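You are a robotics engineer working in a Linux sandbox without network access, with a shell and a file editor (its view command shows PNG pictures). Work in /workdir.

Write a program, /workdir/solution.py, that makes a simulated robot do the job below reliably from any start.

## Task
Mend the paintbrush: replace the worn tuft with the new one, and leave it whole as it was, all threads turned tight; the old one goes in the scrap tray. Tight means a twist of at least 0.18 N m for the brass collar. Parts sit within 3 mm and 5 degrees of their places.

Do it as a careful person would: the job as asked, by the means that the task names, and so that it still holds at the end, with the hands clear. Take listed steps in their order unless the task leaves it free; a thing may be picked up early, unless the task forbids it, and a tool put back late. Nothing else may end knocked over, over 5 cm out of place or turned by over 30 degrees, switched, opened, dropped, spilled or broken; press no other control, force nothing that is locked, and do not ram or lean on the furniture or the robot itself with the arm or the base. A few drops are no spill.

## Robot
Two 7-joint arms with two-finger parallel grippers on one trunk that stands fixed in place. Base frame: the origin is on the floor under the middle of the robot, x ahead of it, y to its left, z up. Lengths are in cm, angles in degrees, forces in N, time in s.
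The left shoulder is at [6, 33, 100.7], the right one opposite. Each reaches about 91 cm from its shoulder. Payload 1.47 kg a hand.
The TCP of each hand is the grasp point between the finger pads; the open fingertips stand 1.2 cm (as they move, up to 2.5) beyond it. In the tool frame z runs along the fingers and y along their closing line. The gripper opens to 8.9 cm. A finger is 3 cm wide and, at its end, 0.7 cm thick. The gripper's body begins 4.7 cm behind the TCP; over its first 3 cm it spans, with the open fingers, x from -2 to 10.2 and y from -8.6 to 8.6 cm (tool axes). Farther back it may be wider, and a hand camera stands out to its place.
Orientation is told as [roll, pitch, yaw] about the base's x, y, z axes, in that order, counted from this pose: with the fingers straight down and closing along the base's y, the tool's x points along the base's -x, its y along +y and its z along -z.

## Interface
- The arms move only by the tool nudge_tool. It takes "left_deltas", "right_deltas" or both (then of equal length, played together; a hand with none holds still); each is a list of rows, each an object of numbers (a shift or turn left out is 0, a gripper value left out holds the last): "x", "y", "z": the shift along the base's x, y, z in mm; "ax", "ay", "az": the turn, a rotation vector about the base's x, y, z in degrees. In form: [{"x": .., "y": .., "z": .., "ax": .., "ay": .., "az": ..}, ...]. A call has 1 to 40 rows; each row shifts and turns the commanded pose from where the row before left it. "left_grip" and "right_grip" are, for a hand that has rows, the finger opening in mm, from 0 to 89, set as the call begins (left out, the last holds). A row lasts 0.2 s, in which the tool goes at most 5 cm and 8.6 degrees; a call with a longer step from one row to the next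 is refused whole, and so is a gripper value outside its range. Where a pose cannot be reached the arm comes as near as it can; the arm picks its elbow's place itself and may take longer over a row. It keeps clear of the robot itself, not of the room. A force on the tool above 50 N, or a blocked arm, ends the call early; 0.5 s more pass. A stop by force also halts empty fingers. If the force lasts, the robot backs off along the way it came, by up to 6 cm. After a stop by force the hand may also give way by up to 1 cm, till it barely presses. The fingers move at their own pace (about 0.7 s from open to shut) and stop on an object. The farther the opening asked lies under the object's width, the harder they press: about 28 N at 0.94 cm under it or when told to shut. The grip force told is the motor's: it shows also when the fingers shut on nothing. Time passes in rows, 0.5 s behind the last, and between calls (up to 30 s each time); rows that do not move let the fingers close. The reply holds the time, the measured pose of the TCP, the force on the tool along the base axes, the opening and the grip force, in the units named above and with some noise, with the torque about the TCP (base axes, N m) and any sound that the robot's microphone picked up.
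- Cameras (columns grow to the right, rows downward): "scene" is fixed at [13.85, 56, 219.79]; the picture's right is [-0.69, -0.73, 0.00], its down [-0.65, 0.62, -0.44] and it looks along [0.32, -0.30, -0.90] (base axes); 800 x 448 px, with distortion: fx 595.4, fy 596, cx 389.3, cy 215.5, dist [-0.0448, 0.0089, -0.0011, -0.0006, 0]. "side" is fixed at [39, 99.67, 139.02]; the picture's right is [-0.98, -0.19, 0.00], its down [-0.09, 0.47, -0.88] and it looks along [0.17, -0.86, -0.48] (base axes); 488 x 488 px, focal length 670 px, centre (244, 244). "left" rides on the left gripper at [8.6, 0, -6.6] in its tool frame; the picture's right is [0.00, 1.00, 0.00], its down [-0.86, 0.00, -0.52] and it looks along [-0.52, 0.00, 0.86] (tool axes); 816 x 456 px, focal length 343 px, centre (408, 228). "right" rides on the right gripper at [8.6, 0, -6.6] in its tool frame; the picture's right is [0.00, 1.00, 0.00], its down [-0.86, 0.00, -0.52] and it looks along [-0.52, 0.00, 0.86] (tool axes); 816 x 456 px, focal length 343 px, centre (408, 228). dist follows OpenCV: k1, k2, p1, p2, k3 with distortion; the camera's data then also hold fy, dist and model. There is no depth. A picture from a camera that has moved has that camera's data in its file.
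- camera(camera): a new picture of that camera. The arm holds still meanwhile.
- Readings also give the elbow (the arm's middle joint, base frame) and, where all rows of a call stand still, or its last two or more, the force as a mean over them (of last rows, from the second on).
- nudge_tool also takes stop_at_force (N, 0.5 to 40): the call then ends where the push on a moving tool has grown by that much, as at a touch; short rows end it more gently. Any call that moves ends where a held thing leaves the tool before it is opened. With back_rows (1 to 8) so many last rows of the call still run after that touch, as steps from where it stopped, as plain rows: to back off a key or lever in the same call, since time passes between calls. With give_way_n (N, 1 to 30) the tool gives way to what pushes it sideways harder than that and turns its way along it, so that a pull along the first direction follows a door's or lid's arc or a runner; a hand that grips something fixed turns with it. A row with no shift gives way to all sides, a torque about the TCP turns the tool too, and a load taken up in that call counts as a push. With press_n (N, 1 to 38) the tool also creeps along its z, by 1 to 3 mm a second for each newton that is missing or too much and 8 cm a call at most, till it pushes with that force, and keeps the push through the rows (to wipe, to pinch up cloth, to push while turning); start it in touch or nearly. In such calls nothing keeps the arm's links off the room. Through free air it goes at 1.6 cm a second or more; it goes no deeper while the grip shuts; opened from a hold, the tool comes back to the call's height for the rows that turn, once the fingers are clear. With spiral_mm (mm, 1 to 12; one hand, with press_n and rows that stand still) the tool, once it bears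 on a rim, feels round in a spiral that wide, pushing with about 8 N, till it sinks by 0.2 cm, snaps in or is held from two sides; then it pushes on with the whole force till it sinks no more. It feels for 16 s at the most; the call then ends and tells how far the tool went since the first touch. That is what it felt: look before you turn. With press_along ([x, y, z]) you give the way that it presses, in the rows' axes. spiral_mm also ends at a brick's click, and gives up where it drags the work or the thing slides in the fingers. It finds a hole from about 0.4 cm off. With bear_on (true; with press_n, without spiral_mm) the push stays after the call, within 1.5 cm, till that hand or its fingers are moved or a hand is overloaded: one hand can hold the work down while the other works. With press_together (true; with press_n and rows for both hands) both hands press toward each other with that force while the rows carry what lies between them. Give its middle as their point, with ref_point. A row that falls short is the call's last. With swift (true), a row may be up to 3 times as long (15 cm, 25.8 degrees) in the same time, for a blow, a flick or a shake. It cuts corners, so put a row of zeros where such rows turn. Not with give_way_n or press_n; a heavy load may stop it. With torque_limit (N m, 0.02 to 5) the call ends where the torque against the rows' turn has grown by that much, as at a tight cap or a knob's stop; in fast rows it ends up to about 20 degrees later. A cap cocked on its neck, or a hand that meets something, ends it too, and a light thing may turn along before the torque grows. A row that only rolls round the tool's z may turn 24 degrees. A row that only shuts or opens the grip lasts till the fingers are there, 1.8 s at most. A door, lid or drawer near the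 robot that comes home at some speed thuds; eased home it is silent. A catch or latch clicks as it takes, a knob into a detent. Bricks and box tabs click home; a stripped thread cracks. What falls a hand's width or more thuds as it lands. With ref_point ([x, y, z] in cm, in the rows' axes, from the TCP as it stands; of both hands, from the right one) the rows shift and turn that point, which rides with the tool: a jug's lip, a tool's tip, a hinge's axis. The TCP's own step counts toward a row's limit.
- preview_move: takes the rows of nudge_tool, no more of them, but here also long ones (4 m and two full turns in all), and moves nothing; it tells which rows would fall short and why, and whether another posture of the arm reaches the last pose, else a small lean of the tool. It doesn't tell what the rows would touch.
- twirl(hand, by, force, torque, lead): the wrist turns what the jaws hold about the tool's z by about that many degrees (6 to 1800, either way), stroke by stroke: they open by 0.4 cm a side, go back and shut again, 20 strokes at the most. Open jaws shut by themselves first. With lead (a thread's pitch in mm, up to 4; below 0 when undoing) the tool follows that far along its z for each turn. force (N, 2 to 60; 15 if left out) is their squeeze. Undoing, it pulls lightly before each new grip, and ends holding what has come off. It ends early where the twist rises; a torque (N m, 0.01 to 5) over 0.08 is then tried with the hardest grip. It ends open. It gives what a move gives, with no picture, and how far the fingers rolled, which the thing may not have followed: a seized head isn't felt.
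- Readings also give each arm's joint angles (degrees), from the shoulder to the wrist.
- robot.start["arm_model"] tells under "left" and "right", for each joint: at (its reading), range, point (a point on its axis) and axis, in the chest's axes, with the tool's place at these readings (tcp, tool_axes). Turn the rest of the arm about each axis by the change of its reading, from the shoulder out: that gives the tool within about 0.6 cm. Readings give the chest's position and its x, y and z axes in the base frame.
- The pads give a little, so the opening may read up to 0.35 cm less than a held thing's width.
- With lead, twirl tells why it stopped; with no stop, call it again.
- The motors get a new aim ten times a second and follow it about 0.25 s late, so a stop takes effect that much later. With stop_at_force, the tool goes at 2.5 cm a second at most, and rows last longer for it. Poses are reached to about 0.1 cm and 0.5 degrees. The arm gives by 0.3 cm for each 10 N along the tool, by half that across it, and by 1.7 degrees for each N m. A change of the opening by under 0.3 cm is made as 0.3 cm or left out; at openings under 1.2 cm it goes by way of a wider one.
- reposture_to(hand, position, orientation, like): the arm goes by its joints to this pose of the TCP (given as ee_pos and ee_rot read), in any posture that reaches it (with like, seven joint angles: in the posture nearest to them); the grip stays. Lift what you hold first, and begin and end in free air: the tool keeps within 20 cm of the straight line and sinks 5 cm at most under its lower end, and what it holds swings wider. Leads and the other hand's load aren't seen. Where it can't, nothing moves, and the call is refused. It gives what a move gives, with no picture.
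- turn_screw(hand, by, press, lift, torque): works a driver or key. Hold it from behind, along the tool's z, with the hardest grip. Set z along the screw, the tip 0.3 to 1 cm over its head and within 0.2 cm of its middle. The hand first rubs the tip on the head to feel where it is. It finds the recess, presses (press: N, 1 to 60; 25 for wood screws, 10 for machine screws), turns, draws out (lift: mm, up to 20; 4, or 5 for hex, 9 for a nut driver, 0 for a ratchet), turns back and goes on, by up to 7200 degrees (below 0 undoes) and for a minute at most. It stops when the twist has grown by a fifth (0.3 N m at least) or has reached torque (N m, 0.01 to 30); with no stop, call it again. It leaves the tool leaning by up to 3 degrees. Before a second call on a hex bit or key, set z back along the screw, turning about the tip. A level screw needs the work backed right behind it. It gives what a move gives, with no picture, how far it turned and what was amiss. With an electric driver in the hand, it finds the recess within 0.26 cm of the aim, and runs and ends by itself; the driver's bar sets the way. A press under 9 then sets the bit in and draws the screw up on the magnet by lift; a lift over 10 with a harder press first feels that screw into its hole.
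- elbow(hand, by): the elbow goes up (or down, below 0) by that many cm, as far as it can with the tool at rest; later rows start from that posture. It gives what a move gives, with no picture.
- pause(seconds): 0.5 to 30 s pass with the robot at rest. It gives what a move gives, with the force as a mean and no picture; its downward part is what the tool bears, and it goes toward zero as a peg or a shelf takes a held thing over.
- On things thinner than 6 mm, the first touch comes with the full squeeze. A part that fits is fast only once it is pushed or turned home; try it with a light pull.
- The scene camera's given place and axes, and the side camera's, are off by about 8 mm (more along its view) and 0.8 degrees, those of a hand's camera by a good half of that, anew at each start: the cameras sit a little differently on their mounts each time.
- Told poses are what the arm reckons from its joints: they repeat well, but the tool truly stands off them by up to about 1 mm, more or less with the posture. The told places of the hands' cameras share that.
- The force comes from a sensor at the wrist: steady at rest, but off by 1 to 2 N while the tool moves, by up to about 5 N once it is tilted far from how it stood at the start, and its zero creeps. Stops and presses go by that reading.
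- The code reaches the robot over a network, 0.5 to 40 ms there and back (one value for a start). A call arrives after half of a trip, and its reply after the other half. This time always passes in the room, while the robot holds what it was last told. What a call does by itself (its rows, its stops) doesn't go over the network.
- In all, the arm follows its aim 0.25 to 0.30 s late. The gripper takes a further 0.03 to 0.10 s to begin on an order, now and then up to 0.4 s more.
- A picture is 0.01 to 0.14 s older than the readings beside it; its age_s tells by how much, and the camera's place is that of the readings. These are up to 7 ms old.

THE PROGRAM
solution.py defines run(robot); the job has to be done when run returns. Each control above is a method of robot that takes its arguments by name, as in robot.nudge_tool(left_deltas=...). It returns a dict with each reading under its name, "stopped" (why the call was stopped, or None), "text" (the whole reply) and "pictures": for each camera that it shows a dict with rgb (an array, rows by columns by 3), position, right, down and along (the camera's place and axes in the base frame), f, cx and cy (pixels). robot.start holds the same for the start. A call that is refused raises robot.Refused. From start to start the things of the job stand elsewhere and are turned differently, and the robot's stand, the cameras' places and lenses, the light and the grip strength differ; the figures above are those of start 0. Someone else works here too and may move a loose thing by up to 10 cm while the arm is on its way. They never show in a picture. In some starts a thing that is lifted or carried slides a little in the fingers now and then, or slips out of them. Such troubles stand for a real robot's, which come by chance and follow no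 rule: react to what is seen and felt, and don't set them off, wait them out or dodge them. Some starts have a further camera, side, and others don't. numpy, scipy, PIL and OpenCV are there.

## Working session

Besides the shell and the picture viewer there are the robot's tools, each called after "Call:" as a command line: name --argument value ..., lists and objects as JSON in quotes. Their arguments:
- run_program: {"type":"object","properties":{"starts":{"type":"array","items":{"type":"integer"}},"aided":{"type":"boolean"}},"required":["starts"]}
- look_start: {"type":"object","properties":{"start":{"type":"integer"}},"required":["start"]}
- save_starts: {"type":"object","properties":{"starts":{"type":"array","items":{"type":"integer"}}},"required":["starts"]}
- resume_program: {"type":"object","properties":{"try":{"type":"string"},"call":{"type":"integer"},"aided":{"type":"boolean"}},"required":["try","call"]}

Start 0 reads:
time_s: 0.0
left_ee_pos: [40.35, 22.66, 107.71]
left_ee_rot: [0.0, 0.0, 0.0]
left_contact_force: [0.0, 0.0, 0.0]
left_ft_torque: [0.0, 0.0, 0.0]
left_finger_gap: 8.87
left_gripper_force: 0.1
left_joint angles: [54.3, -27.5, -29.0, 121.2, -13.0, 83.3, -150.4]
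left_elbow: [2.48, 42.08, 128.81]
right_ee_pos: [38.69, -6.09, 106.3]
right_ee_rot: [0.0, 0.0, 0.0]
right_contact_force: [0.0, 0.0, 0.0]
right_ft_torque: [0.0, 0.0, 0.0]
right_finger_gap: 8.87
right_gripper_force: 0.1
right_joint angles: [35.9, -10.9, 3.2, 112.8, 0.6, 78.1, -141.1]
right_elbow: [5.5, -32.99, 130.5]
chest position: [-0.01, -0.01, 100.69]
chest axes: [[1.0, 0.0004, 0.0], [-0.0004, 1.0, 0.0], [0.0, 0.0, 1.0]]
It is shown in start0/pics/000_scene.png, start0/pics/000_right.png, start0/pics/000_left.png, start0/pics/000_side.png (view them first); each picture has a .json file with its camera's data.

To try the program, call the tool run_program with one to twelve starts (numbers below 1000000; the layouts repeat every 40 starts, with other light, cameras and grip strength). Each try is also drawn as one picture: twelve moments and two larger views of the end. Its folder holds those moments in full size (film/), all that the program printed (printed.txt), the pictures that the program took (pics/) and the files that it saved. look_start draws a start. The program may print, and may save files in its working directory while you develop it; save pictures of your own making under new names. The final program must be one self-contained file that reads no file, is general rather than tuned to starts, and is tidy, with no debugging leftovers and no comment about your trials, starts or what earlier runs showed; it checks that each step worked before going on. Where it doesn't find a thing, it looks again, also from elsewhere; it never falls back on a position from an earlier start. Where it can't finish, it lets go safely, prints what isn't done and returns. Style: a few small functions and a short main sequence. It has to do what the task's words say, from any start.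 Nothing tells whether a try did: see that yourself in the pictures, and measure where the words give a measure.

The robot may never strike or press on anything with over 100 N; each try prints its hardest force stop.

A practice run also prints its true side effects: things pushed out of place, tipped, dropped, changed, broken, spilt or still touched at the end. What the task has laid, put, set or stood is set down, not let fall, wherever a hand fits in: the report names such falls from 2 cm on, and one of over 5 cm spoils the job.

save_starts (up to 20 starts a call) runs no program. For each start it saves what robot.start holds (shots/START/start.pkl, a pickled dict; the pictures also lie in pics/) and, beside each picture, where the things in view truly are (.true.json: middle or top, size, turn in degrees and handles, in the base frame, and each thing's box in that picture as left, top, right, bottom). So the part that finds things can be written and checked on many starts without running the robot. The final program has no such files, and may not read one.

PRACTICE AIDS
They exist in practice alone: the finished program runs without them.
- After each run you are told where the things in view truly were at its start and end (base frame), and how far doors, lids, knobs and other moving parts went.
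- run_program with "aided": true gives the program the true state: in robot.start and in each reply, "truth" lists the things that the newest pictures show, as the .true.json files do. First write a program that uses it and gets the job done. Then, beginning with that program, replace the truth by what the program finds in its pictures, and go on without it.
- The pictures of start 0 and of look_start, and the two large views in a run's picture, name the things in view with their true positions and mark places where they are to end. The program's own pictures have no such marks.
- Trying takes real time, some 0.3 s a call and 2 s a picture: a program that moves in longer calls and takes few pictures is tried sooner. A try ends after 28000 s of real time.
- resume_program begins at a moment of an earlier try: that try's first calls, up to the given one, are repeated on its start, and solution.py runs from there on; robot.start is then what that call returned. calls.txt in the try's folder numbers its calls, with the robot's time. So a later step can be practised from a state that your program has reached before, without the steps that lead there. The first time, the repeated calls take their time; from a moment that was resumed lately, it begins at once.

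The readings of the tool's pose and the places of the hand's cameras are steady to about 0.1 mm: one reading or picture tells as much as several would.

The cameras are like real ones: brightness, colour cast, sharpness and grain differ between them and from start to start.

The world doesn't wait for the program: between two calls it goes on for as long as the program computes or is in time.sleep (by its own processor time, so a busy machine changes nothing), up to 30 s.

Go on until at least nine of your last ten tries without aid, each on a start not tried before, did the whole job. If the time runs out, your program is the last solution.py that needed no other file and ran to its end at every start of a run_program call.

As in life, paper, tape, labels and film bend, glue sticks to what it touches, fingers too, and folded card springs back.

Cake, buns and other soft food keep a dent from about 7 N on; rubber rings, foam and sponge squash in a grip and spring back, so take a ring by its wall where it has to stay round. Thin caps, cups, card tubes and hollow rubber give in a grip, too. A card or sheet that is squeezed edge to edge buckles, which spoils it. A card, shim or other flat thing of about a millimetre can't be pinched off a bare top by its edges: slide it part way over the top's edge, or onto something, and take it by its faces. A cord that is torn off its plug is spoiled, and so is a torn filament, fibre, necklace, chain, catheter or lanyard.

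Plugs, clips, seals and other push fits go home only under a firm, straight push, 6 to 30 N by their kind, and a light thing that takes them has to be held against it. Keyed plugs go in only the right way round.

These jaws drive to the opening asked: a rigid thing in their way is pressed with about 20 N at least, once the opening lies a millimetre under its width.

```bash
cd /workdir; ls -laR . | head -60; cat start0/pics/*.json; nproc; free -g; python3 -c "import numpy, scipy, cv2, PIL; print(numpy.__version__, scipy.__version__, cv2.__version__, PIL.__version__)"
```

```text
.:
total 16
drwxr-xr-x  4 agent agent 4096 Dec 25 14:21 .
drwxr-xr-x 22 root  root  4096 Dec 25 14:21 ..
drwxr-xr-x  2 agent agent 4096 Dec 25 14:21 pics
drwxr-xr-x  3 agent agent 4096 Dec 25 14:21 start0

./pics:
total 8
drwxr-xr-x 2 agent agent 4096 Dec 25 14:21 .
drwxr-xr-x 4 agent agent 4096 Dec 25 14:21 ..

./start0:
total 12
drwxr-xr-x 3 agent agent 4096 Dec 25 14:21 .
drwxr-xr-x 4 agent agent 4096 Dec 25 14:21 ..
drwxr-xr-x 2 agent agent 4096 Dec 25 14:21 pics

./start0/pics:
total 1760
drwxr-xr-x 2 agent agent   4096 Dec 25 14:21 .
drwxr-xr-x 3 agent agent   4096 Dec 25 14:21 ..
-rw-r--r-- 1 agent agent    195 Jan  1  1970 000_left.json
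-rw-r--r-- 1 agent agent 544583 Jan  1  1970 000_left.png
-rw-r--r-- 1 agent agent    194 Jan  1  1970 000_right.json
-rw-r--r-- 1 agent agent 406919 Jan  1  1970 000_right.png
-rw-r--r-- 1 agent agent    275 Jan  1  1970 000_scene.json
-rw-r--r-- 1 agent agent 468825 Jan  1  1970 000_scene.png
-rw-r--r-- 1 agent agent    195 Jan  1  1970 000_side.json
-rw-r--r-- 1 agent agent 348621 Jan  1  1970 000_side.png
{"position": [31.72, 22.68, 114.28], "right": [-0.0019, 1.0, -0.0012], "down": [0.8557, 0.0023, 0.5174], "along": [0.5174, -0.0001, -0.8557], "f": 343.4, "cx": 408.0, "cy": 228.0, "age_s": 0.077}{"position": [29.98, -6.05, 112.92], "right": [-0.0022, 1.0, -0.0005], "down": [0.8555, 0.0021, 0.5178], "along": [0.5178, 0.0007, -0.8555], "f": 343.4, "cx": 408.0, "cy": 228.0, "age_s": 0.086}{"position": [13.85, 56.0, 219.79], "right": [-0.686, -0.7276, 0.0], "down": [-0.6528, 0.6154, -0.4416], "along": [0.3214, -0.3029, -0.8972], "f": 595.4, "cx": 389.3, "cy": 215.5, "fy": 596.0, "dist": [-0.0448, 0.0089, -0.0011, -0.0006, 0], "model": "radial", "age_s": 0.076}{"position": [39.0, 99.67, 139.02], "right": [-0.9821, -0.1884, 0.0], "down": [-0.0896, 0.467, -0.8797], "along": [0.1657, -0.8639, -0.4756], "f": 670.4, "cx": 244.0, "cy": 244.0, "age_s": 0.081}2
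               total        used        free      shared  buff/cache   available
Mem:               3           0           3           0           0           3
Swap:              0           0           0
2.3.5 1.16.1 4.12.0 12.3.0
```

View /workdir/start0/pics/000_scene.png

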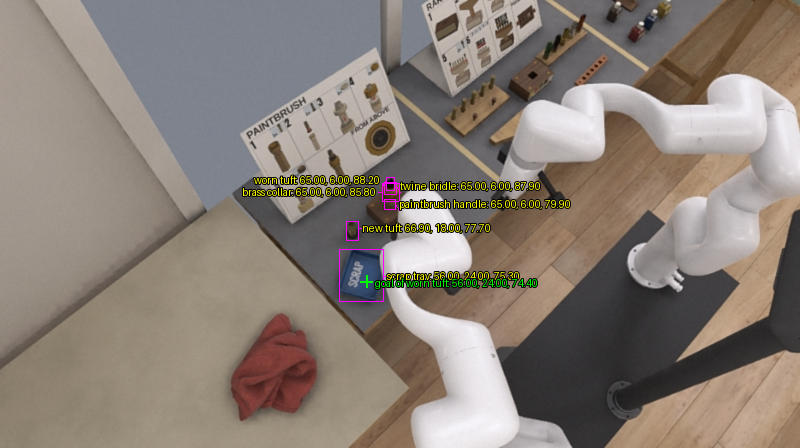

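View /workdir/start0/pics/000_right.png

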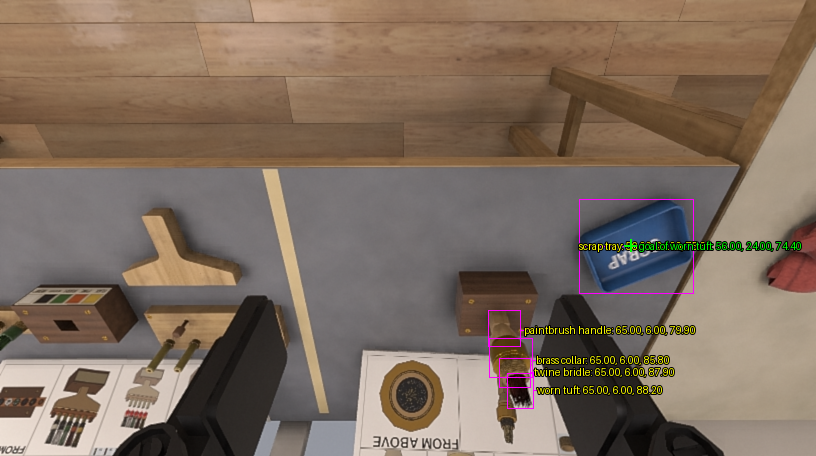

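View /workdir/start0/pics/000_left.png

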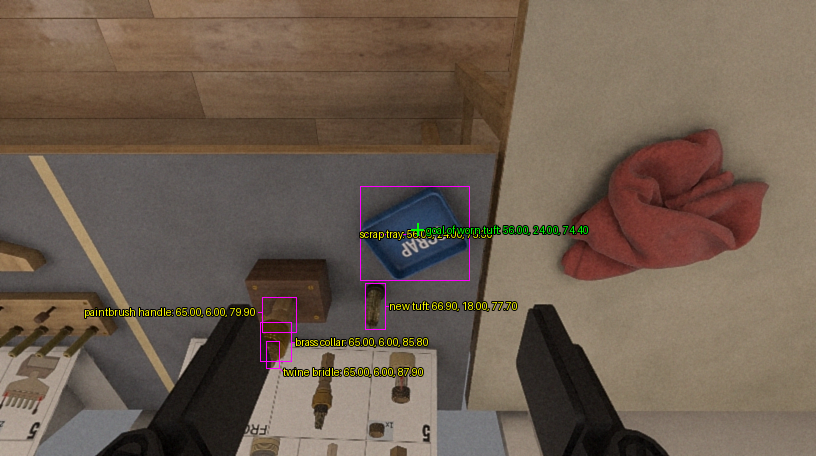

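View /workdir/start0/pics/000_side.png

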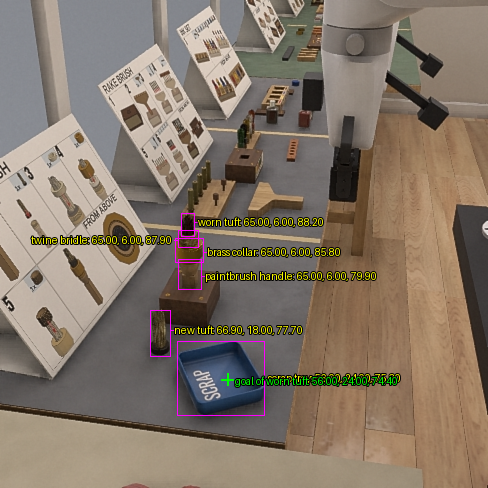

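Call:
save_starts --starts '[0,1,2,3,4,5,6,7,8,9,10,11,12,13,14,15,16,17,18,19]'

```text
shots/0: start.pkl, pics/000_scene.true.json, pics/000_right.true.json, pics/000_left.true.json, pics/000_side.true.json
shots/1: start.pkl, pics/000_scene.true.json, pics/000_right.true.json, pics/000_left.true.json, pics/000_side.true.json
shots/2: start.pkl, pics/000_scene.true.json, pics/000_right.true.json, pics/000_left.true.json, pics/000_side.true.json
shots/3: start.pkl, pics/000_scene.true.json, pics/000_right.true.json, pics/000_left.true.json, pics/000_side.true.json
shots/4: start.pkl, pics/000_scene.true.json, pics/000_right.true.json, pics/000_left.true.json, pics/000_side.true.json
shots/5: start.pkl, pics/000_scene.true.json, pics/000_right.true.json, pics/000_left.true.json, pics/000_side.true.json
shots/6: start.pkl, pics/000_scene.true.json, pics/000_right.true.json, pics/000_left.true.json, pics/000_side.true.json
shots/7: start.pkl, pics/000_scene.true.json, pics/000_right.true.json, pics/000_left.true.json, pics/000_side.true.json
shots/8: start.pkl, pics/000_scene.true.json, pics/000_right.true.json, pics/000_left.true.json, pics/000_side.true.json
shots/9: start.pkl, pics/000_scene.true.json, pics/000_right.true.json, pics/000_left.true.json, pics/000_side.true.json
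shots/10: start.pkl, pics/000_scene.true.json, pics/000_right.true.json, pics/000_left.true.json, pics/000_side.true.json
shots/11: start.pkl, pics/000_scene.true.json, pics/000_right.true.json, pics/000_left.true.json, pics/000_side.true.json
shots/12: start.pkl, pics/000_scene.true.json, pics/000_right.true.json, pics/000_left.true.json, pics/000_side.true.json
shots/13: start.pkl, pics/000_scene.true.json, pics/000_right.true.json, pics/000_left.true.json, pics/000_side.true.json
shots/14: start.pkl, pics/000_scene.true.json, pics/000_right.true.json, pics/000_left.true.json, pics/000_side.true.json
shots/15: start.pkl, pics/000_scene.true.json, pics/000_right.true.json, pics/000_left.true.json, pics/000_side.true.json
shots/16: start.pkl, pics/000_scene.true.json, pics/000_right.true.json, pics/000_left.true.json, pics/000_side.true.json
shots/17: start.pkl, pics/000_scene.true.json, pics/000_right.true.json, pics/000_left.true.json, pics/000_side.true.json
shots/18: start.pkl, pics/000_scene.true.json, pics/000_right.true.json, pics/000_left.true.json, pics/000_side.true.json
shots/19: start.pkl, pics/000_scene.true.json, pics/000_right.true.json, pics/000_left.true.json, pics/000_side.true.json
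```

```bash
cd /workdir; ls -la shots/0 shots/0/pics; for c in scene right left side; do cat shots/0/pics/000_$c.true.json; echo; done; python3 -c "
import pickle
d=pickle.load(open('shots/0/start.pkl','rb'))
for k,v in d.items():
    if k=='pictures':
        for c,p in v.items(): print(c,{a:(b if a!='rgb' else b.shape) for a,b in p.items()})
    else: print(k,':',v)
"
```

```text
shots/0:
total 3948
drwxr-xr-x  3 agent agent    4096 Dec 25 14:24 .
drwxr-xr-x 22 agent agent    4096 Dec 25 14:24 ..
drwxr-xr-x  2 agent agent    4096 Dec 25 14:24 pics
-rw-r--r--  1 agent agent 4027332 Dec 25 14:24 start.pkl

shots/0/pics:
total 1836
drwxr-xr-x 2 agent agent   4096 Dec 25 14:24 .
drwxr-xr-x 3 agent agent   4096 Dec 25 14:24 ..
-rw-r--r-- 1 agent agent    195 Jan  1  1970 000_left.json
-rw-r--r-- 1 agent agent 579536 Jan  1  1970 000_left.png
-rw-r--r-- 1 agent agent   1058 Jan  1  1970 000_left.true.json
-rw-r--r-- 1 agent agent    194 Jan  1  1970 000_right.json
-rw-r--r-- 1 agent agent 424951 Jan  1  1970 000_right.png
-rw-r--r-- 1 agent agent   1058 Jan  1  1970 000_right.true.json
-rw-r--r-- 1 agent agent    275 Jan  1  1970 000_scene.json
-rw-r--r-- 1 agent agent 479949 Jan  1  1970 000_scene.png
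-rw-r--r-- 1 agent agent   1087 Jan  1  1970 000_scene.true.json
-rw-r--r-- 1 agent agent    195 Jan  1  1970 000_side.json
-rw-r--r-- 1 agent agent 347778 Jan  1  1970 000_side.png
-rw-r--r-- 1 agent agent   1087 Jan  1  1970 000_side.true.json
{"time_s": 0.0, "things": [{"name": "new tuft", "centre": [66.9, 18.0, 77.7], "size": [3.0, 3.0, 7.4], "yaw": -177.0, "tilt": 0, "foot_top_z": [74.0, 81.4], "box": [346, 221, 358, 240]}, {"name": "twine bridle", "centre": [65.0, 6.0, 87.9], "size": [3.2, 3.2, 1.8], "yaw": -90.0, "tilt": 0, "foot_top_z": [87.0, 88.8], "box": [384, 182, 396, 194]}, {"name": "brass collar", "centre": [65.0, 6.0, 85.8], "size": [4.6, 4.6, 2.3], "yaw": -90.0, "tilt": 0, "foot_top_z": [84.7, 87.0], "box": [382, 183, 399, 201]}, {"name": "worn tuft", "centre": [65.0, 6.0, 88.2], "size": [3.0, 3.0, 7.4], "yaw": -90.0, "tilt": 0, "foot_top_z": [84.5, 91.9], "box": [386, 177, 394, 190]}, {"name": "scrap tray", "top": [56.0, 24.0, 74.4], "size": [11.4, 9.4], "yaw": -59.0}, {"name": "scrap tray", "centre": [56.0, 24.0, 75.3], "size": [12.0, 10.0, 2.6], "yaw": -59.0, "tilt": 0, "foot_top_z": [74.0, 76.6], "box": [339, 249, 383, 301]}, {"name": "paintbrush handle", "centre": [65.0, 6.0, 79.9], "size": [3.7, 3.7, 10.7], "yaw": -90.0, "tilt": 0, "foot_top_z": [74.6, 85.3], "box": [384, 199, 395, 209]}]}
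{"time_s": 0.0, "things": [{"name": "new tuft", "centre": [66.9, 18.0, 77.7], "size": [3.0, 3.0, 7.4], "yaw": -177.0, "tilt": 0, "foot_top_z": [74.0, 81.4]}, {"name": "twine bridle", "centre": [65.0, 6.0, 87.9], "size": [3.2, 3.2, 1.8], "yaw": -90.0, "tilt": 0, "foot_top_z": [87.0, 88.8], "box": [499, 358, 530, 387]}, {"name": "brass collar", "centre": [65.0, 6.0, 85.8], "size": [4.6, 4.6, 2.3], "yaw": -90.0, "tilt": 0, "foot_top_z": [84.7, 87.0], "box": [489, 338, 532, 377]}, {"name": "worn tuft", "centre": [65.0, 6.0, 88.2], "size": [3.0, 3.0, 7.4], "yaw": -90.0, "tilt": 0, "foot_top_z": [84.5, 91.9], "box": [507, 373, 533, 408]}, {"name": "scrap tray", "top": [56.0, 24.0, 74.4], "size": [11.4, 9.4], "yaw": -59.0}, {"name": "scrap tray", "centre": [56.0, 24.0, 75.3], "size": [12.0, 10.0, 2.6], "yaw": -59.0, "tilt": 0, "foot_top_z": [74.0, 76.6], "box": [579, 199, 693, 293]}, {"name": "paintbrush handle", "centre": [65.0, 6.0, 79.9], "size": [3.7, 3.7, 10.7], "yaw": -90.0, "tilt": 0, "foot_top_z": [74.6, 85.3], "box": [488, 310, 520, 346]}]}
{"time_s": 0.0, "things": [{"name": "new tuft", "centre": [66.9, 18.0, 77.7], "size": [3.0, 3.0, 7.4], "yaw": -177.0, "tilt": 0, "foot_top_z": [74.0, 81.4], "box": [365, 283, 385, 329]}, {"name": "twine bridle", "centre": [65.0, 6.0, 87.9], "size": [3.2, 3.2, 1.8], "yaw": -90.0, "tilt": 0, "foot_top_z": [87.0, 88.8], "box": [266, 341, 279, 368]}, {"name": "brass collar", "centre": [65.0, 6.0, 85.8], "size": [4.6, 4.6, 2.3], "yaw": -90.0, "tilt": 0, "foot_top_z": [84.7, 87.0], "box": [260, 322, 291, 361]}, {"name": "worn tuft", "centre": [65.0, 6.0, 88.2], "size": [3.0, 3.0, 7.4], "yaw": -90.0, "tilt": 0, "foot_top_z": [84.5, 91.9]}, {"name": "scrap tray", "top": [56.0, 24.0, 74.4], "size": [11.4, 9.4], "yaw": -59.0}, {"name": "scrap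 tray", "centre": [56.0, 24.0, 75.3], "size": [12.0, 10.0, 2.6], "yaw": -59.0, "tilt": 0, "foot_top_z": [74.0, 76.6], "box": [360, 186, 469, 280]}, {"name": "paintbrush handle", "centre": [65.0, 6.0, 79.9], "size": [3.7, 3.7, 10.7], "yaw": -90.0, "tilt": 0, "foot_top_z": [74.6, 85.3], "box": [262, 297, 296, 332]}]}
{"time_s": 0.0, "things": [{"name": "new tuft", "centre": [66.9, 18.0, 77.7], "size": [3.0, 3.0, 7.4], "yaw": -177.0, "tilt": 0, "foot_top_z": [74.0, 81.4], "box": [150, 310, 170, 356]}, {"name": "twine bridle", "centre": [65.0, 6.0, 87.9], "size": [3.2, 3.2, 1.8], "yaw": -90.0, "tilt": 0, "foot_top_z": [87.0, 88.8], "box": [178, 230, 198, 247]}, {"name": "brass collar", "centre": [65.0, 6.0, 85.8], "size": [4.6, 4.6, 2.3], "yaw": -90.0, "tilt": 0, "foot_top_z": [84.7, 87.0], "box": [175, 238, 203, 262]}, {"name": "worn tuft", "centre": [65.0, 6.0, 88.2], "size": [3.0, 3.0, 7.4], "yaw": -90.0, "tilt": 0, "foot_top_z": [84.5, 91.9], "box": [181, 213, 194, 236]}, {"name": "scrap tray", "top": [56.0, 24.0, 74.4], "size": [11.4, 9.4], "yaw": -59.0}, {"name": "scrap tray", "centre": [56.0, 24.0, 75.3], "size": [12.0, 10.0, 2.6], "yaw": -59.0, "tilt": 0, "foot_top_z": [74.0, 76.6], "box": [177, 341, 264, 415]}, {"name": "paintbrush handle", "centre": [65.0, 6.0, 79.9], "size": [3.7, 3.7, 10.7], "yaw": -90.0, "tilt": 0, "foot_top_z": [74.6, 85.3], "box": [178, 259, 201, 289]}]}
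stopped : None
text : time_s: 0.0
left_ee_pos: [40.35, 22.66, 107.71]
left_ee_rot: [0.0, 0.0, 0.0]
left_contact_force: [0.0, 0.0, 0.0]
left_ft_torque: [0.0, 0.0, 0.0]
left_finger_gap: 8.87
left_gripper_force: 0.1
left_joint angles: [54.3, -27.5, -29.0, 121.2, -13.0, 83.3, -150.4]
left_elbow: [2.48, 42.08, 128.81]
right_ee_pos: [38.69, -6.09, 106.3]
right_ee_rot: [0.0, 0.0, 0.0]
right_contact_force: [0.0, 0.0, 0.0]
right_ft_torque: [0.0, 0.0, 0.0]
right_finger_gap: 8.87
right_gripper_force: 0.1
right_joint angles: [35.9, -10.9, 3.2, 112.8, 0.6, 78.1, -141.1]
right_elbow: [5.5, -32.99, 130.5]
chest position: [-0.01, -0.01, 100.69]
chest axes: [[1.0, 0.0004, 0.0], [-0.0004, 1.0, 0.0], [0.0, 0.0, 1.0]]
time_s : 0.0
left_ee_pos : [40.35, 22.66, 107.71]
left_ee_rot : [0.0, 0.0, 0.0]
left_contact_force : [0.0, 0.0, 0.0]
left_ft_torque : [0.0, 0.0, 0.0]
left_finger_gap : 8.87
left_gripper_force : 0.1
left_joint angles : [54.3, -27.5, -29.0, 121.2, -13.0, 83.3, -150.4]
left_elbow : [2.48, 42.08, 128.81]
right_ee_pos : [38.69, -6.09, 106.3]
right_ee_rot : [0.0, 0.0, 0.0]
right_contact_force : [0.0, 0.0, 0.0]
right_ft_torque : [0.0, 0.0, 0.0]
right_finger_gap : 8.87
right_gripper_force : 0.1
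right_joint angles : [35.9, -10.9, 3.2, 112.8, 0.6, 78.1, -141.1]
right_elbow : [5.5, -32.99, 130.5]
chest position : [-0.01, -0.01, 100.69]
chest axes : [[1.0, 0.0004, 0.0], [-0.0004, 1.0, 0.0], [0.0, 0.0, 1.0]]
scene {'position': array([ 13.85,  56.  , 219.79]), 'right': array([-0.686 , -0.7276,  0.    ]), 'down': array([-0.6528,  0.6154, -0.4416]), 'along': array([ 0.3214, -0.3029, -0.8972]), 'f': 595.4, 'cx': 389.3, 'cy': 215.5, 'fy': 596.0, 'dist': array([-0.0448,  0.0089, -0.0011, -0.0006,  0.    ]), 'model': 'radial', 'age_s': 0.076, 'rgb': (448, 800, 3)}
right {'position': array([ 29.98,  -6.05, 112.92]), 'right': array([-2.2e-03,  1.0e+00, -5.0e-04]), 'down': array([0.8555, 0.0021, 0.5178]), 'along': array([ 5.178e-01,  7.000e-04, -8.555e-01]), 'f': 343.4, 'cx': 408.0, 'cy': 228.0, 'age_s': 0.086, 'rgb': (456, 816, 3)}
left {'position': array([ 31.72,  22.68, 114.28]), 'right': array([-0.0019,  1.    , -0.0012]), 'down': array([0.8557, 0.0023, 0.5174]), 'along': array([ 5.174e-01, -1.000e-04, -8.557e-01]), 'f': 343.4, 'cx': 408.0, 'cy': 228.0, 'age_s': 0.077, 'rgb': (456, 816, 3)}
side {'position': array([ 39.  ,  99.67, 139.02]), 'right': array([-0.9821, -0.1884,  0.    ]), 'down': array([-0.0896,  0.467 , -0.8797]), 'along': array([ 0.1657, -0.8639, -0.4756]), 'f': 670.4, 'cx': 244.0, 'cy': 244.0, 'age_s': 0.081, 'rgb': (488, 488, 3)}
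arm_model : {'left': {'at': [54.27, -27.46, -28.98, 121.25, -12.98, 83.34, -150.38], 'range': [[-175.0, 175.0], [-116.0, 118.0], [-175.0, 175.0], [-3.0, 181.0], [-175.0, 175.0], [-95.0, 178.0], [-175.0, 175.0]], 'point': [[6.0, 33.0, 0.0], [6.0, 33.0, 0.0], [-1.89, 43.97, 26.0], [2.56, 42.14, 28.12], [33.75, 26.41, 31.66], [33.75, 26.41, 31.66], [40.36, 22.65, 21.97]], 'axis': [[0.0, 0.0, -1.0], [0.8118, 0.584, 0.0], [0.2693, -0.3743, -0.8874], [0.459, 0.8599, -0.2234], [-0.8635, 0.491, 0.1155], [0.4942, 0.8693, -0.0004], [-0.0002, 0.0005, 1.0]], 'slides': [False, False, False, False, False, False, False], 'tcp': [40.36, 22.64, 6.99], 'tool_axes': [[-1.0, -0.0001, -0.0002], [-0.0001, 1.0, -0.0005], [0.0002, -0.0005, -1.0]]}, 'right': {'at': [35.85, -10.92, 3.25, 112.8, 0.6, 78.1, -141.1], 'range': [[-175.0, 175.0], [-116.0, 118.0], [-175.0, 175.0], [-3.0, 181.0], [-175.0, 175.0], [-95.0, 178.0], [-175.0, 175.0]], 'point': [[6.0, -33.0, 0.0], [6.0, -33.0, 0.0], [1.5, -36.25, 28.77], [5.5, -33.0, 29.76], [32.77, -10.87, 30.28], [32.77, -10.87, 30.28], [38.68, -6.1, 20.59]], 'axis': [[0.0, 0.0, 1.0], [-0.5857, 0.8105, 0.0], [-0.1535, -0.111, 0.9819], [-0.6298, 0.7766, -0.0107], [0.7614, 0.6146, -0.2062], [-0.6282, 0.7781, -0.0004], [0.0003, -0.0003, -1.0]], 'slides': [False, False, False, False, False, False, False], 'tcp': [38.69, -6.11, 5.61], 'tool_axes': [[-1.0, -0.0003, -0.0003], [-0.0003, 1.0, -0.0003], [0.0003, -0.0003, -1.0]]}}
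```

Call:
save_starts --starts '[20,21,22,23,24,25,26,27,28,29,30,31,32,33,34,35,36,37,38,39]'

```text
shots/20: start.pkl, pics/000_scene.true.json, pics/000_right.true.json, pics/000_left.true.json, pics/000_side.true.json
shots/21: start.pkl, pics/000_scene.true.json, pics/000_right.true.json, pics/000_left.true.json, pics/000_side.true.json
shots/22: start.pkl, pics/000_scene.true.json, pics/000_right.true.json, pics/000_left.true.json, pics/000_side.true.json
shots/23: start.pkl, pics/000_scene.true.json, pics/000_right.true.json, pics/000_left.true.json, pics/000_side.true.json
shots/24: start.pkl, pics/000_scene.true.json, pics/000_right.true.json, pics/000_left.true.json, pics/000_side.true.json
shots/25: start.pkl, pics/000_scene.true.json, pics/000_right.true.json, pics/000_left.true.json, pics/000_side.true.json
shots/26: start.pkl, pics/000_scene.true.json, pics/000_right.true.json, pics/000_left.true.json, pics/000_side.true.json
shots/27: start.pkl, pics/000_scene.true.json, pics/000_right.true.json, pics/000_left.true.json, pics/000_side.true.json
shots/28: start.pkl, pics/000_scene.true.json, pics/000_right.true.json, pics/000_left.true.json, pics/000_side.true.json
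shots/29: start.pkl, pics/000_scene.true.json, pics/000_right.true.json, pics/000_left.true.json, pics/000_side.true.json
shots/30: start.pkl, pics/000_scene.true.json, pics/000_right.true.json, pics/000_left.true.json, pics/000_side.true.json
shots/31: start.pkl, pics/000_scene.true.json, pics/000_right.true.json, pics/000_left.true.json, pics/000_side.true.json
shots/32: start.pkl, pics/000_scene.true.json, pics/000_right.true.json, pics/000_left.true.json, pics/000_side.true.json
shots/33: start.pkl, pics/000_scene.true.json, pics/000_right.true.json, pics/000_left.true.json, pics/000_side.true.json
shots/34: start.pkl, pics/000_scene.true.json, pics/000_right.true.json, pics/000_left.true.json, pics/000_side.true.json
shots/35: start.pkl, pics/000_scene.true.json, pics/000_right.true.json, pics/000_left.true.json, pics/000_side.true.json
shots/36: start.pkl, pics/000_scene.true.json, pics/000_right.true.json, pics/000_left.true.json, pics/000_side.true.json
shots/37: start.pkl, pics/000_scene.true.json, pics/000_right.true.json, pics/000_left.true.json, pics/000_side.true.json
shots/38: start.pkl, pics/000_scene.true.json, pics/000_right.true.json, pics/000_left.true.json, pics/000_side.true.json
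shots/39: start.pkl, pics/000_scene.true.json, pics/000_right.true.json, pics/000_left.true.json, pics/000_side.true.json
```

```bash
cd /workdir; cat > summ.py <<'E'
import json,pickle,glob
for s in range(40):
    d=pickle.load(open(f'shots/{s}/start.pkl','rb'))
    T={}
    for f in glob.glob(f'shots/{s}/pics/*.true.json'):
        for t in json.load(open(f))['things']:
            if 'centre' in t: T[t['name']]=t
    print(s, list(d['pictures']), d['left_ee_pos'], d['right_ee_pos'], d['chest position'], d['left_ee_rot'])
    for n,t in sorted(T.items()): print('    ',n,t['centre'],t['size'],t['yaw'],t['tilt'],t['foot_top_z'])
E
python3 summ.py
```

```text
0 ['scene', 'right', 'left', 'side'] [40.35, 22.66, 107.71] [38.69, -6.09, 106.3] [-0.01, -0.01, 100.69] [0.0, 0.0, 0.0]
     brass collar [65.0, 6.0, 85.8] [4.6, 4.6, 2.3] -90.0 0 [84.7, 87.0]
     new tuft [66.9, 18.0, 77.7] [3.0, 3.0, 7.4] -177.0 0 [74.0, 81.4]
     paintbrush handle [65.0, 6.0, 79.9] [3.7, 3.7, 10.7] -90.0 0 [74.6, 85.3]
     scrap tray [56.0, 24.0, 75.3] [12.0, 10.0, 2.6] -59.0 0 [74.0, 76.6]
     twine bridle [65.0, 6.0, 87.9] [3.2, 3.2, 1.8] -90.0 0 [87.0, 88.8]
     worn tuft [65.0, 6.0, 88.2] [3.0, 3.0, 7.4] -90.0 0 [84.5, 91.9]
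1 ['scene', 'right', 'left', 'side'] [41.26, 20.94, 106.59] [45.29, -9.66, 104.4] [0.02, 0.0, 100.7] [0.1, 0.1, 0.0]
     brass collar [60.0, 6.0, 85.8] [4.6, 4.6, 2.3] -90.0 0 [84.7, 87.0]
     brush stock [51.1, -38.0, 75.1] [15.2, 2.2, 11.2] -90.0 90 [74.0, 76.2]
     locking peg [64.1, -40.1, 76.5] [1.3, 1.3, 4.1] -90.0 0 [74.5, 78.6]
     new tuft [66.2, -15.5, 77.7] [3.0, 3.0, 7.4] -69.0 0 [74.0, 81.4]
     paintbrush handle [60.0, 6.0, 79.9] [3.7, 3.7, 10.7] -90.0 0 [74.6, 85.3]
     paintbrush leaflet [82.1, -0.5, 87.3] [42.0, 19.3, 26.5] -84.0 0 [74.0, 100.5]
     scrap tray [62.7, 25.0, 75.3] [12.0, 10.0, 2.6] -86.0 0 [74.0, 76.6]
     short cane [68.7, -36.0, 77.8] [1.6, 1.6, 6.6] -90.0 0 [74.5, 81.1]
     twine bridle [60.0, 6.0, 87.9] [3.2, 3.2, 1.8] -90.0 0 [87.0, 88.8]
     worn tuft [60.0, 6.0, 88.2] [3.0, 3.0, 7.4] -90.0 0 [84.5, 91.9]
2 ['scene', 'right', 'left', 'side'] [40.5, 22.46, 104.81] [44.05, -14.42, 106.68] [-0.01, -0.0, 100.7] [0.1, 0.0, 0.1]
     brass collar [60.0, 1.0, 85.8] [4.6, 4.6, 2.3] -90.0 0 [84.7, 87.0]
     brush stock [51.1, -43.0, 75.1] [15.2, 2.2, 11.2] -90.0 90 [74.0, 76.2]
     locking peg [64.1, -36.9, 76.5] [1.3, 1.3, 4.1] -90.0 0 [74.5, 78.6]Traceback (most recent call last):
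  File "/workdir/summ.py", line 9, in <module>
    for n,t in sorted(T.items()): print('    ',n,t['centre'],t['size'],t['yaw'],t['tilt'],t['foot_top_z'])
                                                             ~^^^^^^^^
KeyError: 'size'
```

```bash
cd /workdir; cat > summ.py <<'E'
import json,pickle,glob
names=set()
for s in range(40):
    d=pickle.load(open(f'shots/{s}/start.pkl','rb'))
    T={}
    for f in glob.glob(f'shots/{s}/pics/*.true.json'):
        for t in json.load(open(f))['things']:
            if 'centre' in t: T[t['name']]=t
            names.add(t['name'])
    print(s, 'side' in d['pictures'], d['left_ee_pos'], d['right_ee_pos'], d['chest position'])
    print('     ',' | '.join(f"{n.split()[-1] if 'tuft' not in n else n} {T[n]['centre']} {T[n].get('size') if n in('new tuft','brass collar') else ''} {T[n].get('yaw')}" for n in ['brass collar','new tuft','scrap tray','paintbrush leaflet'] if n in T))
print(names)
E
python3 summ.py
```

```text
0 True [40.35, 22.66, 107.71] [38.69, -6.09, 106.3] [-0.01, -0.01, 100.69]
      collar [65.0, 6.0, 85.8] [4.6, 4.6, 2.3] -90.0 | new tuft [66.9, 18.0, 77.7] [3.0, 3.0, 7.4] -177.0 | tray [56.0, 24.0, 75.3]  -59.0
1 True [41.26, 20.94, 106.59] [45.29, -9.66, 104.4] [0.02, 0.0, 100.7]
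      collar [60.0, 6.0, 85.8] [4.6, 4.6, 2.3] -90.0 | new tuft [66.2, -15.5, 77.7] [3.0, 3.0, 7.4] -69.0 | tray [62.7, 25.0, 75.3]  -86.0 | leaflet [82.1, -0.5, 87.3]  -84.0
2 True [40.5, 22.46, 104.81] [44.05, -14.42, 106.68] [-0.01, -0.0, 100.7]
      collar [60.0, 1.0, 85.8] [4.6, 4.6, 2.3] -90.0 | new tuft [53.4, -15.3, 77.7] [3.0, 3.0, 7.4] -172.0 | tray [51.7, 13.1, 75.3]  -110.0
3 True [42.02, 19.37, 107.72] [37.95, -9.61, 106.57] [-0.02, 0.01, 100.7]
      collar [65.0, 1.0, 85.8] [4.6, 4.6, 2.3] -90.0 | new tuft [57.0, 11.2, 77.7] [3.0, 3.0, 7.4] 137.0 | tray [67.1, 19.8, 75.3]  -92.0
4 True [35.12, 17.34, 109.65] [36.07, -15.29, 110.12] [-0.0, 0.01, 100.7]
      collar [60.0, 1.0, 85.8] [4.6, 4.6, 2.3] -90.0 | new tuft [63.9, -10.8, 77.7] [3.0, 3.0, 7.4] 116.0
5 True [35.29, 17.05, 112.2] [42.82, -17.6, 105.65] [0.01, 0.01, 100.69]
      collar [60.0, 1.0, 85.8] [4.6, 4.6, 2.3] -90.0 | new tuft [62.1, -14.1, 77.7] [3.0, 3.0, 7.4] -10.0 | tray [49.1, 15.5, 75.3]  -74.0
6 True [38.02, 9.48, 107.6] [36.45, -14.45, 109.75] [-0.01, -0.0, 100.7]
      collar [65.0, -4.0, 85.8] [4.6, 4.6, 2.3] -90.0 | new tuft [72.1, -24.6, 77.7] [3.0, 3.0, 7.4] -165.0 | tray [59.8, 12.1, 75.3]  -93.0
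7 True [34.79, 18.13, 113.51] [36.83, -13.5, 108.34] [-0.03, -0.01, 100.68]
      collar [60.0, 1.0, 85.8] [4.6, 4.6, 2.3] -90.0 | new tuft [60.5, 10.1, 77.7] [3.0, 3.0, 7.4] -170.0 | tray [57.8, -13.2, 75.3]  -160.0
8 True [36.06, 15.37, 113.5] [33.81, -19.77, 111.33] [-0.01, -0.0, 100.71]
      collar [65.0, -4.0, 85.8] [4.6, 4.6, 2.3] -90.0 | new tuft [59.4, -12.2, 77.7] [3.0, 3.0, 7.4] 155.0
9 True [42.3, 32.83, 105.81] [37.98, -9.63, 109.97] [0.02, 0.0, 100.71]
      collar [60.0, 11.0, 85.8] [4.6, 4.6, 2.3] -90.0 | new tuft [67.5, 13.0, 77.7] [3.0, 3.0, 7.4] 5.0 | tray [55.7, 23.7, 75.3]  -63.0
10 True [38.25, 8.38, 110.55] [40.04, -23.12, 110.2] [0.0, -0.0, 100.68]
      collar [60.0, -9.0, 85.8] [4.6, 4.6, 2.3] -90.0 | new tuft [47.3, 0.5, 77.7] [3.0, 3.0, 7.4] 0.0 | tray [58.3, 7.2, 75.3]  -105.0
11 True [36.25, 14.97, 111.55] [37.29, -11.95, 110.01] [0.02, -0.0, 100.69]
      collar [65.0, 1.0, 85.8] [4.6, 4.6, 2.3] -90.0 | new tuft [64.0, -10.8, 77.7] [3.0, 3.0, 7.4] -156.0
12 True [40.25, 22.82, 111.1] [37.28, -12.11, 113.71] [0.01, 0.01, 100.7]
      collar [65.0, 1.0, 85.8] [4.6, 4.6, 2.3] -90.0 | new tuft [56.6, 6.1, 77.7] [3.0, 3.0, 7.4] -111.0 | tray [59.7, 18.9, 75.3]  -60.0
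13 True [36.79, 13.57, 111.45] [34.1, -19.25, 114.07] [-0.01, 0.01, 100.69]
      collar [60.0, -4.0, 85.8] [4.6, 4.6, 2.3] -90.0 | new tuft [53.4, -25.8, 77.7] [3.0, 3.0, 7.4] -175.0 | tray [60.7, 14.7, 75.3]  -73.0
14 True [36.65, 13.91, 113.99] [34.93, -17.67, 113.75] [0.01, 0.01, 100.69]
      collar [65.0, 1.0, 85.8] [4.6, 4.6, 2.3] -90.0 | new tuft [58.5, -14.4, 77.7] [3.0, 3.0, 7.4] 121.0 | tray [54.8, 15.8, 75.3]  -123.0
15 True [43.09, 17.05, 106.67] [34.57, -18.41, 111.27] [-0.01, -0.01, 100.7]
      collar [65.0, -9.0, 85.8] [4.6, 4.6, 2.3] -90.0 | new tuft [74.4, -2.3, 77.7] [3.0, 3.0, 7.4] 0.0 | tray [58.8, 6.7, 75.3]  -94.0
16 True [36.9, 13.16, 111.49] [41.66, -20.22, 103.99] [-0.01, 0.0, 100.7]
      collar [60.0, -9.0, 85.8] [4.6, 4.6, 2.3] -90.0 | new tuft [69.6, -7.0, 77.7] [3.0, 3.0, 7.4] 154.0 | tray [57.8, 11.0, 75.3]  -94.0
17 True [39.32, 24.34, 107.73] [38.07, -9.21, 113.98] [-0.0, -0.0, 100.71]
      collar [60.0, 6.0, 85.8] [4.6, 4.6, 2.3] -90.0 | new tuft [57.6, -16.2, 77.7] [3.0, 3.0, 7.4] 17.0 | tray [56.4, 19.9, 75.3]  -83.0
18 True [36.35, 14.59, 114.18] [42.87, -17.35, 104.14] [0.03, -0.0, 100.68]
      collar [60.0, 1.0, 85.8] [4.6, 4.6, 2.3] -90.0 | new tuft [57.1, -17.6, 77.7] [3.0, 3.0, 7.4] -7.0 | tray [52.4, 14.6, 75.3]  -86.0 | leaflet [80.7, -5.8, 87.3]  -88.0
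19 True [43.4, 16.03, 105.12] [44.41, -20.66, 107.98] [-0.0, -0.0, 100.68]
      collar [60.0, -9.0, 85.8] [4.6, 4.6, 2.3] -90.0 | new tuft [47.8, -12.3, 77.7] [3.0, 3.0, 7.4] -159.0 | tray [64.7, 5.1, 75.3]  -94.0
20 True [43.96, 14.44, 104.41] [37.12, -12.51, 107.15] [-0.01, 0.01, 100.69]
      collar [60.0, 1.0, 85.8] [4.6, 4.6, 2.3] -90.0 | new tuft [56.6, -20.4, 77.7] [3.0, 3.0, 7.4] 69.0 | tray [53.0, 18.3, 75.3]  -107.0
21 True [35.15, 17.3, 111.86] [41.53, -20.49, 109.33] [0.01, 0.0, 100.71]
      collar [60.0, 1.0, 85.8] [4.6, 4.6, 2.3] -90.0 | new tuft [60.0, -9.5, 77.7] [3.0, 3.0, 7.4] 74.0 | tray [50.8, 18.4, 75.3]  -109.0
22 True [36.86, 13.23, 114.25] [37.11, -12.43, 114.45] [0.0, -0.01, 100.71]
      collar [60.0, 1.0, 85.8] [4.6, 4.6, 2.3] -90.0 | new tuft [57.8, -25.0, 77.7] [3.0, 3.0, 7.4] 107.0 | tray [57.1, 18.1, 75.3]  -114.0
23 True [38.43, 7.71, 110.94] [39.87, -23.51, 110.79] [0.01, 0.0, 100.69]
      collar [60.0, -9.0, 85.8] [4.6, 4.6, 2.3] -90.0 | new tuft [63.9, -18.7, 77.7] [3.0, 3.0, 7.4] 132.0 | tray [62.7, 8.9, 75.3]  -69.0
24 True [36.96, 12.98, 111.31] [42.24, -18.9, 108.41] [-0.0, -0.02, 100.7]
      collar [60.0, 1.0, 85.8] [4.6, 4.6, 2.3] -90.0 | new tuft [56.7, -11.6, 77.7] [3.0, 3.0, 7.4] -70.0 | tray [55.3, 13.9, 75.3]  -59.0
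25 True [38.77, 25.28, 109.74] [31.82, -3.62, 113.98] [0.01, 0.0, 100.71]
      collar [65.0, 11.0, 85.8] [4.6, 4.6, 2.3] -90.0 | new tuft [57.4, 14.3, 77.7] [3.0, 3.0, 7.4] -30.0 | tray [58.0, 28.0, 75.3]  -105.0
26 True [43.56, 15.68, 106.56] [43.56, -22.88, 109.37] [-0.01, 0.01, 100.72]
      collar [65.0, -9.0, 85.8] [4.6, 4.6, 2.3] -90.0 | new tuft [50.9, -8.0, 77.7] [3.0, 3.0, 7.4] 85.0 | tray [56.5, 6.4, 75.3]  -76.0
27 True [39.85, 23.53, 113.53] [37.39, -11.68, 114.14] [-0.0, -0.01, 100.69]
      collar [60.0, 6.0, 85.8] [4.6, 4.6, 2.3] -90.0 | new tuft [49.3, -1.0, 77.7] [3.0, 3.0, 7.4] -90.0 | tray [53.0, 22.7, 75.3]  -76.0
28 True [41.67, 20.24, 105.18] [36.38, -14.47, 110.33] [0.01, 0.0, 100.71]
      collar [60.0, 1.0, 85.8] [4.6, 4.6, 2.3] -90.0 | new tuft [57.4, -14.1, 77.7] [3.0, 3.0, 7.4] -7.0 | tray [50.3, 16.9, 75.3]  -106.0
29 True [35.18, 17.25, 110.95] [36.4, -14.49, 110.91] [0.02, -0.02, 100.7]
      collar [60.0, 6.0, 85.8] [4.6, 4.6, 2.3] -90.0 | new tuft [62.6, -20.5, 77.7] [3.0, 3.0, 7.4] 159.0 | tray [56.4, 20.9, 75.3]  -103.0
30 True [36.84, 13.31, 108.72] [42.87, -26.41, 108.52] [0.0, -0.01, 100.7]
      collar [60.0, -9.0, 85.8] [4.6, 4.6, 2.3] -90.0 | new tuft [66.3, -3.8, 77.7] [3.0, 3.0, 7.4] -147.0 | tray [56.6, 9.2, 75.3]  -71.0
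31 True [36.87, 13.35, 109.58] [35.79, -15.91, 114.94] [0.01, 0.0, 100.71]
      collar [60.0, 1.0, 85.8] [4.6, 4.6, 2.3] -90.0 | new tuft [69.7, -21.7, 77.7] [3.0, 3.0, 7.4] -73.0 | tray [50.4, 12.6, 75.3]  -126.0
32 True [35.44, 16.66, 114.53] [36.94, -12.93, 107.21] [-0.01, 0.0, 100.71]
      collar [65.0, 1.0, 85.8] [4.6, 4.6, 2.3] -90.0 | new tuft [69.2, -13.5, 77.7] [3.0, 3.0, 7.4] 96.0
33 True [36.75, 13.65, 110.31] [40.48, -22.44, 107.91] [-0.02, -0.0, 100.7]
      collar [60.0, -4.0, 85.8] [4.6, 4.6, 2.3] -90.0 | new tuft [53.7, -17.0, 77.7] [3.0, 3.0, 7.4] -63.0 | tray [51.8, 9.2, 75.3]  -54.0
34 True [42.35, 18.73, 104.05] [36.0, -15.4, 108.89] [-0.01, -0.0, 100.7]
      collar [60.0, -9.0, 85.8] [4.6, 4.6, 2.3] -90.0 | new tuft [52.3, 0.2, 77.7] [3.0, 3.0, 7.4] 7.0 | tray [61.3, 10.3, 75.3]  -86.0
35 True [42.51, 18.33, 104.23] [38.32, -8.03, 110.36] [0.0, 0.01, 100.71]
      collar [65.0, 6.0, 85.8] [4.6, 4.6, 2.3] -90.0 | new tuft [68.7, -6.4, 77.7] [3.0, 3.0, 7.4] 140.0 | tray [57.9, 22.7, 75.3]  -98.0
36 True [35.8, 15.75, 109.37] [37.49, -11.52, 113.89] [0.0, -0.0, 100.71]
      collar [60.0, 1.0, 85.8] [4.6, 4.6, 2.3] -90.0 | new tuft [59.9, -17.4, 77.7] [3.0, 3.0, 7.4] -74.0 | tray [57.0, 19.3, 75.3]  -78.0
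37 True [49.12, 8.66, 112.62] [46.08, -33.82, 104.98] [0.0, 0.0, 100.7]
      collar [60.0, -9.0, 85.8] [4.6, 4.6, 2.3] -90.0 | new tuft [64.4, -18.5, 77.7] [3.0, 3.0, 7.4] -128.0 | tray [49.4, 3.8, 75.3]  -106.0
38 True [34.9, 17.76, 112.02] [36.25, -14.8, 109.91] [0.02, 0.02, 100.69]
      collar [60.0, 1.0, 85.8] [4.6, 4.6, 2.3] -90.0 | new tuft [45.5, -12.9, 77.7] [3.0, 3.0, 7.4] 150.0
39 True [39.95, 23.38, 107.85] [42.77, -17.71, 107.59] [0.01, 0.01, 100.69]
      collar [65.0, 1.0, 85.8] [4.6, 4.6, 2.3] -90.0 | new tuft [69.0, -6.9, 77.7] [3.0, 3.0, 7.4] 72.0 | tray [62.9, 17.3, 75.3]  -104.0
{'paintbrush handle', 'new tuft', 'locking peg', 'brass collar', 'twine bridle', 'scrap tray', 'brush stock', 'paintbrush leaflet', 'madder red t-shirt', 'worn tuft', 'short cane'}
```

```bash
cd /workdir; mkdir -p v; cat > mont.py <<'E'
import sys,cv2,numpy as np
def mont(files,out,cols=2,scale=1.0,crop=None):
    ims=[]
    for f in files:
        im=cv2.imread(f) if isinstance(f,str) else f
        if crop: im=im[crop[1]:crop[3],crop[0]:crop[2]]
        if scale!=1: im=cv2.resize(im,None,fx=scale,fy=scale,interpolation=cv2.INTER_CUBIC if scale>1 else cv2.INTER_AREA)
        ims.append(im)
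    h=max(i.shape[0] for i in ims); w=max(i.shape[1] for i in ims)
    rows=(len(ims)+cols-1)//cols
    M=np.zeros((rows*h,cols*w,3),np.uint8)
    for k,i in enumerate(ims):
        M[k//cols*h:k//cols*h+i.shape[0],k%cols*w:k%cols*w+i.shape[1]]=i
    cv2.imwrite(out,M)
E
python3 -c "
from mont import *
mont([f'shots/{s}/pics/000_scene.png' for s in (1,2,4,7,9,15)],'v/a.png',2)
mont([f'shots/{s}/pics/000_right.png' for s in (1,2,4,7,9,15)],'v/b.png',2)
mont([f'shots/{s}/pics/000_side.png' for s in (1,2,4,7,9,15)],'v/c.png',3)
"
```

```text
(no output)
```

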